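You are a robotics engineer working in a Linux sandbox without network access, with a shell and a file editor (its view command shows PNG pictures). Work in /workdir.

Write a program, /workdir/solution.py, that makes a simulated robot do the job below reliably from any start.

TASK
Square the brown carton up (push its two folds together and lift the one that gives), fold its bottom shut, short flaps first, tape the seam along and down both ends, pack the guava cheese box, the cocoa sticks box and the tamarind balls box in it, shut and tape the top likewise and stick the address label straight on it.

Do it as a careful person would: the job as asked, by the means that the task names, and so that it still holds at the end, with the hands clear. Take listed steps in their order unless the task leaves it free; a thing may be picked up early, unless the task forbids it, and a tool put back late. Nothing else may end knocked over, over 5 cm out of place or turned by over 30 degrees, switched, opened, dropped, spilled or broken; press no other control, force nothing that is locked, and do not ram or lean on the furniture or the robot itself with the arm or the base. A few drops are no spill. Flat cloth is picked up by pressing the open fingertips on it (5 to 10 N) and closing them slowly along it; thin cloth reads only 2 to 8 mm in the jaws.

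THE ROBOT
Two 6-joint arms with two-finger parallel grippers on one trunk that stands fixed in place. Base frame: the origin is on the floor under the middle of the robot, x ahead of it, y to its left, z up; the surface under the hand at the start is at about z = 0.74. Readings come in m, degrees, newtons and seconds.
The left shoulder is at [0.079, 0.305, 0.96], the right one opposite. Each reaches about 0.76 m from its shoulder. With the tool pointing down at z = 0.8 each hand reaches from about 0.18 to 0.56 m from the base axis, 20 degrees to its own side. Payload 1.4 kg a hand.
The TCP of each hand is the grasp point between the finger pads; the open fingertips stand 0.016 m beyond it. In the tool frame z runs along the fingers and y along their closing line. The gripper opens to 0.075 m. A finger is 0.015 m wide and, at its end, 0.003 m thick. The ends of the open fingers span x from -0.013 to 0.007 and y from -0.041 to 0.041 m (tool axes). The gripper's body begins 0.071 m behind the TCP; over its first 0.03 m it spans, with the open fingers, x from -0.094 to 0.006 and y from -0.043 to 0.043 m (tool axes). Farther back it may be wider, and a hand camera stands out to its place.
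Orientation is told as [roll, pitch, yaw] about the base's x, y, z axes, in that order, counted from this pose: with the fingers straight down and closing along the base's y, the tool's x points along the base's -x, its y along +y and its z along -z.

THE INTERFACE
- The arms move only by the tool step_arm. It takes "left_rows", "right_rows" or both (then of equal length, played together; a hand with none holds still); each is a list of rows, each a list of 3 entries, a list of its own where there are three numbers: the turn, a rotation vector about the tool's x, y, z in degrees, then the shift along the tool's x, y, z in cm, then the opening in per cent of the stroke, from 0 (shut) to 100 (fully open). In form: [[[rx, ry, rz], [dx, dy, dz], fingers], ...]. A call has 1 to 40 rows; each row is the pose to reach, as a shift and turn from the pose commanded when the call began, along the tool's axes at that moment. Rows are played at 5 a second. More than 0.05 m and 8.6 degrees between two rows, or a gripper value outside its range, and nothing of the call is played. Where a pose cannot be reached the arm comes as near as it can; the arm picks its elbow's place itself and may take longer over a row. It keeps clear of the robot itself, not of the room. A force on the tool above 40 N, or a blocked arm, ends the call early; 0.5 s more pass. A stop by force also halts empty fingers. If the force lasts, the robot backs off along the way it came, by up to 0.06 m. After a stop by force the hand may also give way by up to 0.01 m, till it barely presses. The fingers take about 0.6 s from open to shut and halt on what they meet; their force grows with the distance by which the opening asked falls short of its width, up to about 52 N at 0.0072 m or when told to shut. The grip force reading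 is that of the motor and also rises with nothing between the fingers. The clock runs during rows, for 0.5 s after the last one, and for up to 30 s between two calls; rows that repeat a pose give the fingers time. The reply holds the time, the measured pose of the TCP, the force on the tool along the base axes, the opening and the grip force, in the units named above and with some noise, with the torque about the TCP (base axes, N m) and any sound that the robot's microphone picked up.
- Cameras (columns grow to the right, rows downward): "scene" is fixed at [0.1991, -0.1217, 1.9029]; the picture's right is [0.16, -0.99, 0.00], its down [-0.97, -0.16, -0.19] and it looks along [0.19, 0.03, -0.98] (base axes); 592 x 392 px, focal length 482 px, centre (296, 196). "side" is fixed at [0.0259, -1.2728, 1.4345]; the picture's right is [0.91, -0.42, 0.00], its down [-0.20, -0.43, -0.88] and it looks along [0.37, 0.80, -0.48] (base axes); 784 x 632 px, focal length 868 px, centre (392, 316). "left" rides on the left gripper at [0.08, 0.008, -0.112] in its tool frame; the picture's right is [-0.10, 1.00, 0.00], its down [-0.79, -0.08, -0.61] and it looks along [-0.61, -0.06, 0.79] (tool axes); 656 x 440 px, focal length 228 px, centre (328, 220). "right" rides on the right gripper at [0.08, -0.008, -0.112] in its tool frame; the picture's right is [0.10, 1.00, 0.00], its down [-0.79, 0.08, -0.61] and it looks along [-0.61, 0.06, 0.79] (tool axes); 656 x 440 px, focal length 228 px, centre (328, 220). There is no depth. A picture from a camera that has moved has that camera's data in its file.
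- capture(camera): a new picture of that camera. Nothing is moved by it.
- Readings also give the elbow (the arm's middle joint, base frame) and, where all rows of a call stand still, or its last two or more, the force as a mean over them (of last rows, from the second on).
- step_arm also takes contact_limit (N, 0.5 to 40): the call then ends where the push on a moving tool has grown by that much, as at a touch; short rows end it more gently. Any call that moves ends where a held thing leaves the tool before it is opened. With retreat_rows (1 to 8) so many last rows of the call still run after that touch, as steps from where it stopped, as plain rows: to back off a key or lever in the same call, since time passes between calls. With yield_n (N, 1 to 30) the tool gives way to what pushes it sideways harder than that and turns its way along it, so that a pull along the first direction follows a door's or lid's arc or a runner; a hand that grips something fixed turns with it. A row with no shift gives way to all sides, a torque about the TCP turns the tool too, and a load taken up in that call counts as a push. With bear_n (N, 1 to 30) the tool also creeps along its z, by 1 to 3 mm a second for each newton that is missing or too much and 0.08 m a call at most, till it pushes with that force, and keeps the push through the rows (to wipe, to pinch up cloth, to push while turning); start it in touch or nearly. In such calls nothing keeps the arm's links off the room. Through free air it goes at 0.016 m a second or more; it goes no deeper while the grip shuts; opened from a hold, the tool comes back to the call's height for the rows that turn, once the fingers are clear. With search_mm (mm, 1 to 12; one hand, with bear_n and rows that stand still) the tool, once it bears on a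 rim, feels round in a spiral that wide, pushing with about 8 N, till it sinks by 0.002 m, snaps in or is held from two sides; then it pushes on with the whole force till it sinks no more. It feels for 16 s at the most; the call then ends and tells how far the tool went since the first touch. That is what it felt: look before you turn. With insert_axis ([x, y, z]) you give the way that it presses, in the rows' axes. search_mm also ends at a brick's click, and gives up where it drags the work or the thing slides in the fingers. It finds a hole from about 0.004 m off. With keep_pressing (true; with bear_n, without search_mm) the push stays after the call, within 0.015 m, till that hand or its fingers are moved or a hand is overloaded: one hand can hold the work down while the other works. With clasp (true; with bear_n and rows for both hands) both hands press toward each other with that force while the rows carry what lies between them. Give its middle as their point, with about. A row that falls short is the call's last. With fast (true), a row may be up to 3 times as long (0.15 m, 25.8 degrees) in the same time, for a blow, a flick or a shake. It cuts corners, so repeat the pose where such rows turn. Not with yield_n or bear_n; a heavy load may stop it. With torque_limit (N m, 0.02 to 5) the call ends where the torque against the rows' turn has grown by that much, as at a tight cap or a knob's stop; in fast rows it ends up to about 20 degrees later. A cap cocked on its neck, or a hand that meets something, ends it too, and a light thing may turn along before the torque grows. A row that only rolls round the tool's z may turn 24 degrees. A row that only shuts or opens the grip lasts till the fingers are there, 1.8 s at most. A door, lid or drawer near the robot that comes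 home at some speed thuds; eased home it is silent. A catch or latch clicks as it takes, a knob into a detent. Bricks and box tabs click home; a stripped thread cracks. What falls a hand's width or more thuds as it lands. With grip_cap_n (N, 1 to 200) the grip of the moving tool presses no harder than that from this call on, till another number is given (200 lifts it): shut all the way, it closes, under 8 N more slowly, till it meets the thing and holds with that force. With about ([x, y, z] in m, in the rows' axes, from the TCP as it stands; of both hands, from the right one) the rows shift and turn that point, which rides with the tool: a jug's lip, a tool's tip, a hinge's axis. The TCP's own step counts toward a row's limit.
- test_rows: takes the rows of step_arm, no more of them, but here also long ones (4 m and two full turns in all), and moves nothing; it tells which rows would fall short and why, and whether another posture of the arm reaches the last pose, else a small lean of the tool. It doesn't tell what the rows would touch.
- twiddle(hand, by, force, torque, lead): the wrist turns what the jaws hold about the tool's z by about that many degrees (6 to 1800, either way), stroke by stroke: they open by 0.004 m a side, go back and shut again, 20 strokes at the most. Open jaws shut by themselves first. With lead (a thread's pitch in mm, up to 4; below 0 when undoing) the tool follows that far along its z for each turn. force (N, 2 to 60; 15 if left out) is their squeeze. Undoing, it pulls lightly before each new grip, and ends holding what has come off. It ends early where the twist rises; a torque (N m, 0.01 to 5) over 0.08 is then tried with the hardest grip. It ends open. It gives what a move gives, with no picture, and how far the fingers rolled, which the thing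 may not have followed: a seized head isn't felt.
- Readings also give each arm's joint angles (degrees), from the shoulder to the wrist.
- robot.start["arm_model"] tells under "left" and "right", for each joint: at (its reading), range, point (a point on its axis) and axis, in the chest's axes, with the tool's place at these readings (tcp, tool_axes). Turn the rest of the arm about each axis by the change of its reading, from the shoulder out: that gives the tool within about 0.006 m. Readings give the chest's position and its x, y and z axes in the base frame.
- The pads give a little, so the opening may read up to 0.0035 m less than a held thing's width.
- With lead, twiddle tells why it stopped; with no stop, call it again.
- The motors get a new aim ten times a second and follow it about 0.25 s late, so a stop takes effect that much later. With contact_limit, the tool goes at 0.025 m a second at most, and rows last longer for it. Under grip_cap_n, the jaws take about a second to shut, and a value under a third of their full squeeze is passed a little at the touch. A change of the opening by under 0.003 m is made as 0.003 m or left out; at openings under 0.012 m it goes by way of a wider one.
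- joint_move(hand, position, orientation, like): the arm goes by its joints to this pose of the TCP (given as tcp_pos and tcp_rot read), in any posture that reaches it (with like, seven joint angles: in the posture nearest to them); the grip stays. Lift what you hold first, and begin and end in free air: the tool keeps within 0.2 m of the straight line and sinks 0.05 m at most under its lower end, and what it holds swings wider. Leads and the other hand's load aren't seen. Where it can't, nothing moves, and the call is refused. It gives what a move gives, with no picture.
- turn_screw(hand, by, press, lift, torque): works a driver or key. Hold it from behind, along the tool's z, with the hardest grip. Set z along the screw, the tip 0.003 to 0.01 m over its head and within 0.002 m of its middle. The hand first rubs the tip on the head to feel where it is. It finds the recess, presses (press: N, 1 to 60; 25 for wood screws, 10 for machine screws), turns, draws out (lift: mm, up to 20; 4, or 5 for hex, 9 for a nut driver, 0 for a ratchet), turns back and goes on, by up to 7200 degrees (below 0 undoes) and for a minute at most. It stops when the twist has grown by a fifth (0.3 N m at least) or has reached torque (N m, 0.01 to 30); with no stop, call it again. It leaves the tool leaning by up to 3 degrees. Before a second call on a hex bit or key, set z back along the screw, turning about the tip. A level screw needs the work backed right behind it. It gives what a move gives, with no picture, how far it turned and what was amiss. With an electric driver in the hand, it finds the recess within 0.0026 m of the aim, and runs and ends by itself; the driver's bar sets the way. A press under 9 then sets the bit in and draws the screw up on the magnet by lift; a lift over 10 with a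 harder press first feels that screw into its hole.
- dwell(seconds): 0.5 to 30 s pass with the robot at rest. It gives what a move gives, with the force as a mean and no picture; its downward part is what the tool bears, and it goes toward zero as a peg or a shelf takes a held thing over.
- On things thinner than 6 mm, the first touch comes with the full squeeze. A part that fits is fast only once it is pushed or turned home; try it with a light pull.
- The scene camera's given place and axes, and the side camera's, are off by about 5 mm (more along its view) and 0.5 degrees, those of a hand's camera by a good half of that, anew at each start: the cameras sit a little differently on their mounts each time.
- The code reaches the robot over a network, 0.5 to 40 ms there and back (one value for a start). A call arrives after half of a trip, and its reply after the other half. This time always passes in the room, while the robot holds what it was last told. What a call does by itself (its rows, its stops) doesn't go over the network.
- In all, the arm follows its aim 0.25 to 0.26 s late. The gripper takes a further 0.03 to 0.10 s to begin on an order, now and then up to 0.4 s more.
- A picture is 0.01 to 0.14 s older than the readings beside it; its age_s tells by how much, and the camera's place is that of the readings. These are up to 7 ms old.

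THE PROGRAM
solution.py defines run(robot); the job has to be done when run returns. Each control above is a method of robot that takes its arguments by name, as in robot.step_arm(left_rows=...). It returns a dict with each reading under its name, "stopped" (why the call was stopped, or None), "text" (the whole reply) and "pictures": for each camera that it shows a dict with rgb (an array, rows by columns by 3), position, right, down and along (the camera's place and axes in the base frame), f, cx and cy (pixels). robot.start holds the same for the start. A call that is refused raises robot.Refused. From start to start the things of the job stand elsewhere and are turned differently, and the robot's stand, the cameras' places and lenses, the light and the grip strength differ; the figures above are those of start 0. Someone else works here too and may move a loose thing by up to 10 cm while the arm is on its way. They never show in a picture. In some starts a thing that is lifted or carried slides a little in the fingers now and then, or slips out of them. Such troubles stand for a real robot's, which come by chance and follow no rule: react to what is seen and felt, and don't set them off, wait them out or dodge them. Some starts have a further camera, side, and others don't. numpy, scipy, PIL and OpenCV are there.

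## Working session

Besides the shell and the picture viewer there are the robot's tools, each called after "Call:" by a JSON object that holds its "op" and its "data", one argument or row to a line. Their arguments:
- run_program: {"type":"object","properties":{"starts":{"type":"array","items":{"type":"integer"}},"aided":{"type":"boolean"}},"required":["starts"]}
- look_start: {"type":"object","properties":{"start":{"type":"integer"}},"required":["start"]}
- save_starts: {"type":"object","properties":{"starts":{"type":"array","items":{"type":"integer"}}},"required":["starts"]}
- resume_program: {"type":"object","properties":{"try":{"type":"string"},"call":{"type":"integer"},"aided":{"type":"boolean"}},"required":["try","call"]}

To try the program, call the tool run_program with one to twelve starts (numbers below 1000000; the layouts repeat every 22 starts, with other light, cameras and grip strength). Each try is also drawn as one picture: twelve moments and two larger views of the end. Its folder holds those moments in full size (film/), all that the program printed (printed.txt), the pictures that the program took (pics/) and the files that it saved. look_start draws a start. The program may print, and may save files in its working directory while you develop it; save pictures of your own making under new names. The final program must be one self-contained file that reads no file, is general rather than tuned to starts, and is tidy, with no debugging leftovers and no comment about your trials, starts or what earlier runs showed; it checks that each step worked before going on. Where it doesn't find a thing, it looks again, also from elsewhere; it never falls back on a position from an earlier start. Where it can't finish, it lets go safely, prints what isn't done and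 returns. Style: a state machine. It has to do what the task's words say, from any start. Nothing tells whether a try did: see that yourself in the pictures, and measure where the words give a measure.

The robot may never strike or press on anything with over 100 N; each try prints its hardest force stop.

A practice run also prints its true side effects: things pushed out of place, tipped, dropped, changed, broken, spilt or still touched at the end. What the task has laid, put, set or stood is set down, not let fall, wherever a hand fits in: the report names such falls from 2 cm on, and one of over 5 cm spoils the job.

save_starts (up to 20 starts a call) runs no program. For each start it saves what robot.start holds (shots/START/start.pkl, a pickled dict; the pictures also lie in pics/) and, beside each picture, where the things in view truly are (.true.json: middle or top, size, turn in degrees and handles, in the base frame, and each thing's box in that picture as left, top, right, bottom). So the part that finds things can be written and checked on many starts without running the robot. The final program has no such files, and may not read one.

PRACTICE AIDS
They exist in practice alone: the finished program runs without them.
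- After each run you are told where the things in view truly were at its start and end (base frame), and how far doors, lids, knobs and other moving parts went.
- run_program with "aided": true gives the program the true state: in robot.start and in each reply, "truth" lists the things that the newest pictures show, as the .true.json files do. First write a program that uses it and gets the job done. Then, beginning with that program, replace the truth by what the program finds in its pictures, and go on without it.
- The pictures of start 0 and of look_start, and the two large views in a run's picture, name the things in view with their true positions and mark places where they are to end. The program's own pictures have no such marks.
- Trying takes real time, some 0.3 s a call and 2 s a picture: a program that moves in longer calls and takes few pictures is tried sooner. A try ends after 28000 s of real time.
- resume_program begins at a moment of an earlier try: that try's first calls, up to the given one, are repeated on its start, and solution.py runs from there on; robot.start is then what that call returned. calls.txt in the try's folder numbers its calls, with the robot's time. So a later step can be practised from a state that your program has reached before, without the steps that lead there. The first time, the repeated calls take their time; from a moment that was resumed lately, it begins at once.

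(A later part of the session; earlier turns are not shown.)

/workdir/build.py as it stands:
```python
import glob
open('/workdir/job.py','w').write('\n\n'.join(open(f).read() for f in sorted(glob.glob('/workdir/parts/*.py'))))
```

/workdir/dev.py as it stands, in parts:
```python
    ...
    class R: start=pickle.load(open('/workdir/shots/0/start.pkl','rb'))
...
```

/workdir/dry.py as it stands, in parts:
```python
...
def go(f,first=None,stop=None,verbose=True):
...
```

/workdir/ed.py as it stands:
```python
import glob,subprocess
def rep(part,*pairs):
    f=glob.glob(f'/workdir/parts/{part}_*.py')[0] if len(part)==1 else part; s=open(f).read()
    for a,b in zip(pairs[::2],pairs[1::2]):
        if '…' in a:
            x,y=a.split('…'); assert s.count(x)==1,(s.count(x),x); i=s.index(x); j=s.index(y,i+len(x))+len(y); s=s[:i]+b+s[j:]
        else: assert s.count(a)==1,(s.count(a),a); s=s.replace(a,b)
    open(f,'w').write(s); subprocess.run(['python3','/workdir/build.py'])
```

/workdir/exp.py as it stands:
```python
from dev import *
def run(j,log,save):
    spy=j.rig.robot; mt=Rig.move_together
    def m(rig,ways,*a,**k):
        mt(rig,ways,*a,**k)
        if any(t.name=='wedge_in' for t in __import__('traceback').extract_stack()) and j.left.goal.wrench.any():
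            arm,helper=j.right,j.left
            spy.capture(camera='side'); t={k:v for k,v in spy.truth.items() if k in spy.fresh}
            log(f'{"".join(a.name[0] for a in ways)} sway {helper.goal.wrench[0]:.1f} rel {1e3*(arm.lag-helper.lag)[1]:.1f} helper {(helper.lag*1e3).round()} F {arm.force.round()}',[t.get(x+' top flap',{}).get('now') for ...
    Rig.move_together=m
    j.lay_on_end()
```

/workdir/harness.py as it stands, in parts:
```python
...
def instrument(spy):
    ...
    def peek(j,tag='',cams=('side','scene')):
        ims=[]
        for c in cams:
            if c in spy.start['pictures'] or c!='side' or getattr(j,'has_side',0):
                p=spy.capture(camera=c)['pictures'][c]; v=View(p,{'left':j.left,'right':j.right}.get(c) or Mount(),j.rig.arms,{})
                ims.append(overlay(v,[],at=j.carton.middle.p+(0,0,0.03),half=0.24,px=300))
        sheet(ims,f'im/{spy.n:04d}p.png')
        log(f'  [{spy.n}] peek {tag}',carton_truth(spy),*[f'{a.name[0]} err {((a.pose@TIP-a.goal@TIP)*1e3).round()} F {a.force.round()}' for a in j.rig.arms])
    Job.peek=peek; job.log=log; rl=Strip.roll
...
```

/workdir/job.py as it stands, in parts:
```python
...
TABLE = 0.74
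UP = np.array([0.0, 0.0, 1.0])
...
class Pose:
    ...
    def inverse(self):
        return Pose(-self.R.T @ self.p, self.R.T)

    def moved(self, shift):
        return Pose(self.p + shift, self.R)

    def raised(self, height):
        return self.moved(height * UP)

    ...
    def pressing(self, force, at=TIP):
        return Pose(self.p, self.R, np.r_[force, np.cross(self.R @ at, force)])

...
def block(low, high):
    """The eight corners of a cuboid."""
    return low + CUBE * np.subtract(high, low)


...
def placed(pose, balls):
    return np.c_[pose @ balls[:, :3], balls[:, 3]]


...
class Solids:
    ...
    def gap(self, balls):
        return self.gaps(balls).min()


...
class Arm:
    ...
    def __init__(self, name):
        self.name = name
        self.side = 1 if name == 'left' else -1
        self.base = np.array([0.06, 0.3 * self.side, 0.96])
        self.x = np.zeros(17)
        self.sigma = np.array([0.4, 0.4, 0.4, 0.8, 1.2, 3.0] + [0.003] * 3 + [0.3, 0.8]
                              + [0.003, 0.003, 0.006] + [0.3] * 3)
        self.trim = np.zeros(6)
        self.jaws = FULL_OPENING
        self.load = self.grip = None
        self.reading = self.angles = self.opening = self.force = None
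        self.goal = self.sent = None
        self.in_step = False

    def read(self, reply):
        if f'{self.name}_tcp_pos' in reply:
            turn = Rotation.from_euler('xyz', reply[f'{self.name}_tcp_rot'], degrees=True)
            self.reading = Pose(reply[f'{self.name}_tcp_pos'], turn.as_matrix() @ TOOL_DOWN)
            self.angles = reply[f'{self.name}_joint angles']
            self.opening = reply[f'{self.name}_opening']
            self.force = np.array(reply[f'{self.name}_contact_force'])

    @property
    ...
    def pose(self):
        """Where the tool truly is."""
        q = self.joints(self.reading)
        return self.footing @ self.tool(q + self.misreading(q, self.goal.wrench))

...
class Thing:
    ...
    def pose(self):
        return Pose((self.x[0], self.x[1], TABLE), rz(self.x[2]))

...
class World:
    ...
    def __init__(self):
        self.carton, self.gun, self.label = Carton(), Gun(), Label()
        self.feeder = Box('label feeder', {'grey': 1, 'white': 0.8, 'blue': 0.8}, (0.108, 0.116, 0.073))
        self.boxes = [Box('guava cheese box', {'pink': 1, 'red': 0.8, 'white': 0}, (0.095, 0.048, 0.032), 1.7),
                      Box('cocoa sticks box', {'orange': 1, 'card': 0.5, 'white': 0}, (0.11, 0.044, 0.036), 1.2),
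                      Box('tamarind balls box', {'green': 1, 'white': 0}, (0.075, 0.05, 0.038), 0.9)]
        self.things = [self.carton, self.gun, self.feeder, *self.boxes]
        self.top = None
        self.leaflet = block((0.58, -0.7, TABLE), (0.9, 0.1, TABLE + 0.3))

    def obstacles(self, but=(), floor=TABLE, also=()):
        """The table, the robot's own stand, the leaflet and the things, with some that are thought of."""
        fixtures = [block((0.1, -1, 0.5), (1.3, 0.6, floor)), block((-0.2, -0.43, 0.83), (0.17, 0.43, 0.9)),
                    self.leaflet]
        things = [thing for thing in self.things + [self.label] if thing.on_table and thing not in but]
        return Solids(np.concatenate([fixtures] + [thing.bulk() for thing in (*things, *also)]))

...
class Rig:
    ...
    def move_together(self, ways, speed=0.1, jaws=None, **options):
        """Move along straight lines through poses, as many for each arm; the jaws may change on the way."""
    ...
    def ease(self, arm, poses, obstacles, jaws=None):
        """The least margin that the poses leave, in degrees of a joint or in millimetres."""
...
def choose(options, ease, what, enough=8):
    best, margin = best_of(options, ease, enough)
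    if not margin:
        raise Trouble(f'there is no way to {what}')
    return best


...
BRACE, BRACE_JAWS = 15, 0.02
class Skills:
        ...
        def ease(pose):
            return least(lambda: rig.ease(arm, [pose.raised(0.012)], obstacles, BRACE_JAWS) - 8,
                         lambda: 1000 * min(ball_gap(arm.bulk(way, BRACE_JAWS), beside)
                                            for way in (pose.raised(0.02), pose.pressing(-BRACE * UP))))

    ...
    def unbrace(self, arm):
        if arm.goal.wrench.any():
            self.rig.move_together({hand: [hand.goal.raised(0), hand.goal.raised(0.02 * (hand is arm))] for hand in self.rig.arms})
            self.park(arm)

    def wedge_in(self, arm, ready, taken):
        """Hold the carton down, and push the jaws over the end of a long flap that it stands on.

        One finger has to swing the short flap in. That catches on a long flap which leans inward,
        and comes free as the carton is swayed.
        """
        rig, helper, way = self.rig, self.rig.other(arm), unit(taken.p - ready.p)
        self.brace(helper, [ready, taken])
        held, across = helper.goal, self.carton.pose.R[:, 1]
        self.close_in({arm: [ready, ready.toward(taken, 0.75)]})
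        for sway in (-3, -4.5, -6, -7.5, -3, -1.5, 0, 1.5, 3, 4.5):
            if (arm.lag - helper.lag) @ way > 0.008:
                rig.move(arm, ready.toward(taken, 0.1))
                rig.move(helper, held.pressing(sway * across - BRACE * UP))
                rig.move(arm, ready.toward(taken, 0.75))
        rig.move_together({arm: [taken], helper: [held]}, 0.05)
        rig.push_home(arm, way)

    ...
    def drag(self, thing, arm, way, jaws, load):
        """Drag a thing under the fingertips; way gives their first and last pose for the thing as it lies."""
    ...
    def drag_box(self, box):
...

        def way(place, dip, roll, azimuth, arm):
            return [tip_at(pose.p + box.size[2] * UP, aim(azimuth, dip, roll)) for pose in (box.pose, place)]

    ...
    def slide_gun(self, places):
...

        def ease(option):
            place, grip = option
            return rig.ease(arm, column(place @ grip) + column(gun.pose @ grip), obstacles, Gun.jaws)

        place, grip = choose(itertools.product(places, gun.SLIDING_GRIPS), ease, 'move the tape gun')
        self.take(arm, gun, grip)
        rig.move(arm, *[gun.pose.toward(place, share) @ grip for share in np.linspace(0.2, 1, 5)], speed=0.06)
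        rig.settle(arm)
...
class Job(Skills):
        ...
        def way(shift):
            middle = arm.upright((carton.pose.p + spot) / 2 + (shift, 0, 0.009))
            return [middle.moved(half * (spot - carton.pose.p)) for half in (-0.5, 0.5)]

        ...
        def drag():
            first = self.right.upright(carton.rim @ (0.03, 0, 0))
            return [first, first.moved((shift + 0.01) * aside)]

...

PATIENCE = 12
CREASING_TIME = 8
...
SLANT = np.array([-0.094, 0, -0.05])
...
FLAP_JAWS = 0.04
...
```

```bash
cd /workdir; ./G
```

```text
== runs/143_start76
 [341] brown .73 [.426 -.11] -87.8 | [.435 -.106 .861] -88.0 w88.6 b 90 90 90 90 top 0 -1 -0 _
l sway .0 rel 1.1 helper [0 0 -2] F [0 -0 0] [.0, -2.5, -.0, None]
r sway .0 rel 1.7 helper [0 0 -2] F [3 -3 -4] [.0, -2.5, -.0, None]
r sway .0 rel .0 helper [0 0 -2] F [0 0 -2] [.0, -2.5, -.0, None]
r sway .0 rel 10.9 helper [-0 -0 -1] F [2 -13 -5] [.0, -2.8, 2.6, None]
r sway .0 rel .4 helper [-0 -0 -2] F [-2 1 3] [.0, -2.8, 1.3, None]
l sway -3.0 rel -.9 helper [2 1 -1] F [-2 2 3] [.0, -1.6, 1.3, None]
r sway -3.0 rel 3.0 helper [2 1 -1] F [3 -7 -4] [.0, -1.6, 13.7, None]
rl sway .0 rel 6.9 helper [0 -1 -2] F [2 -8 -4] [None, -1.8, 18.7, 2.5]
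rl sway .0 rel 6.3 helper [0 -1 -2] F [-2 -5 -2] [None, -1.8, 19.1, 2.5]
rl sway .1 rel 4.4 helper [0 1 -2] F [-2 -4 1] [.0, -1.8, 19.8, None]
rl sway .1 rel 5.1 helper [0 0 -2] F [-1 -5 -2] [None, -1.8, 19.9, 2.5]
rl sway .1 rel 4.3 helper [0 1 -2] F [-1 -5 -1] [None, -1.8, 20.2, 2.5]
rl sway .1 rel 2.6 helper [1 1 -3] F [3 -7 -6] [.0, -1.9, 21.8, None]
rl sway .1 rel 1.4 helper [0 2 -2] F [3 -7 -5] [.0, -1.9, 22.4, None]
 [391] brown .80 [.391 -.123] 155.3 | [.399 -.125 .849] 157.0 w89.4 b 90 90 90 90 top _ -2 9 2
 shape .94 [.39 -.125] 157 91 4 0 9 1 90 89 90 89
```

```bash
cd /workdir; grep -n "\.force" job.py; cat > _t.py <<'E'
from ed import rep
rep('g','@ way > 0.008:','@ way > 0.007:',
'''        def way(place, dip, roll, azimuth, arm):''','''        def way(place, dip, roll, azimuth):''',
'''        option = choose(itertools.product(places, (90, 105, 120, 70), (0, 90, -90), range(-120, 121, 30), rig.arms),…BRACE_JAWS, 9)
''','''        def ease(option):
            return rig.ease(option[-1], sum(map(column, way(*option[:-1])), []), obstacles, BRACE_JAWS)

        *option, arm = choose(itertools.product(places, (90, 105, 120, 70), (0, 90, -90), range(-120, 121, 30), rig.arms),
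                              ease, f'move the {box.name}')
        self.drag(box, arm, lambda: way(*option), BRACE_JAWS, 9)
''',
'''{hand: [hand.goal.raised(0), hand.goal.raised(0.02 * (hand is arm))] for hand in self.rig.arms})''',
'''{hand: [hand.goal.raised(0), hand.goal.raised(0.02 * (hand is arm))]
                                    for hand in self.rig.arms})''')
rep('h','PATIENCE = 12','PATIENCE = 18')
rep('b','self.opening = self.force = None','self.opening = None','''            self.force = np.array(reply[f'{self.name}_contact_force'])
''','')
rep('e','''        self.leaflet = block((0.58, -0.7, TABLE), (0.9, 0.1, TABLE + 0.3))''','''        # Till the leaflet has been seen, the arms keep off the table's far side.
        self.leaflet = block((0.58, -0.7, TABLE), (0.9, 0.1, TABLE + 0.3))''')
rep('./harness.py',' F {a.force.round()}','')
E
python3 _t.py; awk 'length>125{print FILENAME": "$0}' parts/*.py
```

```text
223:        self.reading = self.angles = self.opening = self.force = None
233:            self.force = np.array(reply[f'{self.name}_contact_force'])
parts/f_rig.py:             self.move_together({arm: [arm.goal.pressing(force * way)], other: [other.goal.pressing(bearing - 0.8 * force * way)]})
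parts/h_job.py:                   for point, inward in (((0.145, -0.122 * sense, 0), (0, sense, 0)), ((0.177, 0.095 * sense, 0), (-1, 0, 0)))]
parts/h_job.py:         self.approach(carton, {left: (carton.base @ stop).backed(0.01).raised(0.04), **other_hand}, {left: 0, self.right: jaws})
parts/h_job.py:             rig.move_together({left: [stop.pressing(5 * outward - 5 * UP)], right: [edge.pressing(-6 * outward - 3 * UP)]}, 0.03)
parts/h_job.py:         rig.move_together({arm: [push(arm, angle) for angle in np.linspace(32, 94 - 4 * arm.side, 8)] for arm in rig.arms}, 0.04)
parts/h_job.py:         rig.move(right, right.goal.raised(0.04), across.raised(0.06), across.raised(0.04), across.pressing(-4 * UP, SLANT), speed=0.07)
parts/h_job.py:             return pose.pressing(carton.pose.R @ (0, -pull, -down), pose.inverse() @ carton.flap(carton.BACK, 90) @ (0, -0.07, lever))
parts/h_job.py:             return rig.ease(left, [hold(dip, first).backed(0.055)] + [hold(dip, *turn) for turn in turns], obstacles, FLAP_JAWS)
parts/h_job.py:         rig.move(left, bearing(52, 4, FLAP_JAWS / 2, pull=1.5), bearing(58, 18, FLAP_JAWS, pull=2.5), speed=0.02, jaws=FLAP_JAWS)
parts/h_job.py:         grips = {box: self.packing_grip(box, box.pose, world.obstacles([box])) for box in world.boxes if box not in self.packed}
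parts/h_job.py:                 lambda: 1000 * world.obstacles([carton], TABLE - 0.1).gap(placed(moved.pose, moved.balls)) + 50 * (not shift))
```

```bash
cd /workdir; cat > _t.py <<'E'
from ed import rep
rep('f','''self.move_together({arm: [arm.goal.pressing(force * way)], other: [''','''self.move_together({arm: [arm.goal.pressing(force * way)],
                                other: [''')
rep('h','''(0, sense, 0)), ((0.177,''','''(0, sense, 0)),
                                        ((0.177,''',
'''**other_hand}, {left: 0,''','''**other_hand},
                      {left: 0,''',
'''5 * UP)], right: [edge.pressing''','''5 * UP)],
                               right: [edge.pressing''',
'''np.linspace(32, 94 - 4 * arm.side, 8)] for arm in rig.arms}''','''np.linspace(32, 94 - 4 * arm.side, 8)]
                           for arm in rig.arms}''',
'''across.raised(0.04), across.pressing(-4 * UP, SLANT), speed=0.07)''','''across.raised(0.04),
                 across.pressing(-4 * UP, SLANT), speed=0.07)''',
'''(0, -pull, -down), pose.inverse()''','''(0, -pull, -down),
                                 pose.inverse()''',
'''for turn in turns], obstacles, FLAP_JAWS)''','''for turn in turns],
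                            obstacles, FLAP_JAWS)''',
'''pull=2.5), speed=0.02, jaws=FLAP_JAWS)''','''pull=2.5),
                 speed=0.02, jaws=FLAP_JAWS)''',
'''world.obstacles([box])) for box in world.boxes if box not in self.packed}''','''world.obstacles([box]))
                 for box in world.boxes if box not in self.packed}''',
'''lambda: 1000 * world.obstacles([carton], TABLE - 0.1).gap(placed(moved.pose, moved.balls)) + 50''','''lambda: 1000 * standing.gap(placed(moved.pose, moved.balls)) + 50''',
'''        aside = self.bench.R[:, 0]
''','''        aside = self.bench.R[:, 0]
''',
'''            obstacles = world.obstacles([label, carton], also=[moved])
''','''            obstacles, standing = world.obstacles([label, carton], also=[moved]), world.obstacles([carton], TABLE - 0.1)
''')
E
python3 _t.py; awk 'length>125' job.py; echo '{"fails":5}' > cfg.json; cat > _t.py <<'E'
import dry,sys,multiprocessing as mp
def g(a): 
    dry.go(a[0],None,a[1],False)
if __name__=='__main__':
    mp.Pool(2,maxtasksperchild=1).map(g,[('runs/140_start67/st/426.pkl','tape the top'),('runs/139_start74/st/849.pkl',None),('runs/140_start76/st/336.pkl','pack the first box')],1)
E
time OMP_NUM_THREADS=1 timeout 560 python3 _t.py | cut -c1-300
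```

```text
49 0.43,-0.11,-90 0.43,-0.10,-93 86s ((0,18),10,-90)
26 0.43,-0.11,-90 0.38,-0.16,-109 208s b drag_box b b   ('fold_long_flaps:2245', 'l ball59 label') -4.1   ('fold_long_flaps:2247', 'l ball59 label') -4.1
36 0.43,-0.11,-90 0.43,-0.13,-97 88s   lay the carton on its end: cpu 76 sim 57
real	1m18.870s
user	1m33.830s
sys	0m0.108s
```

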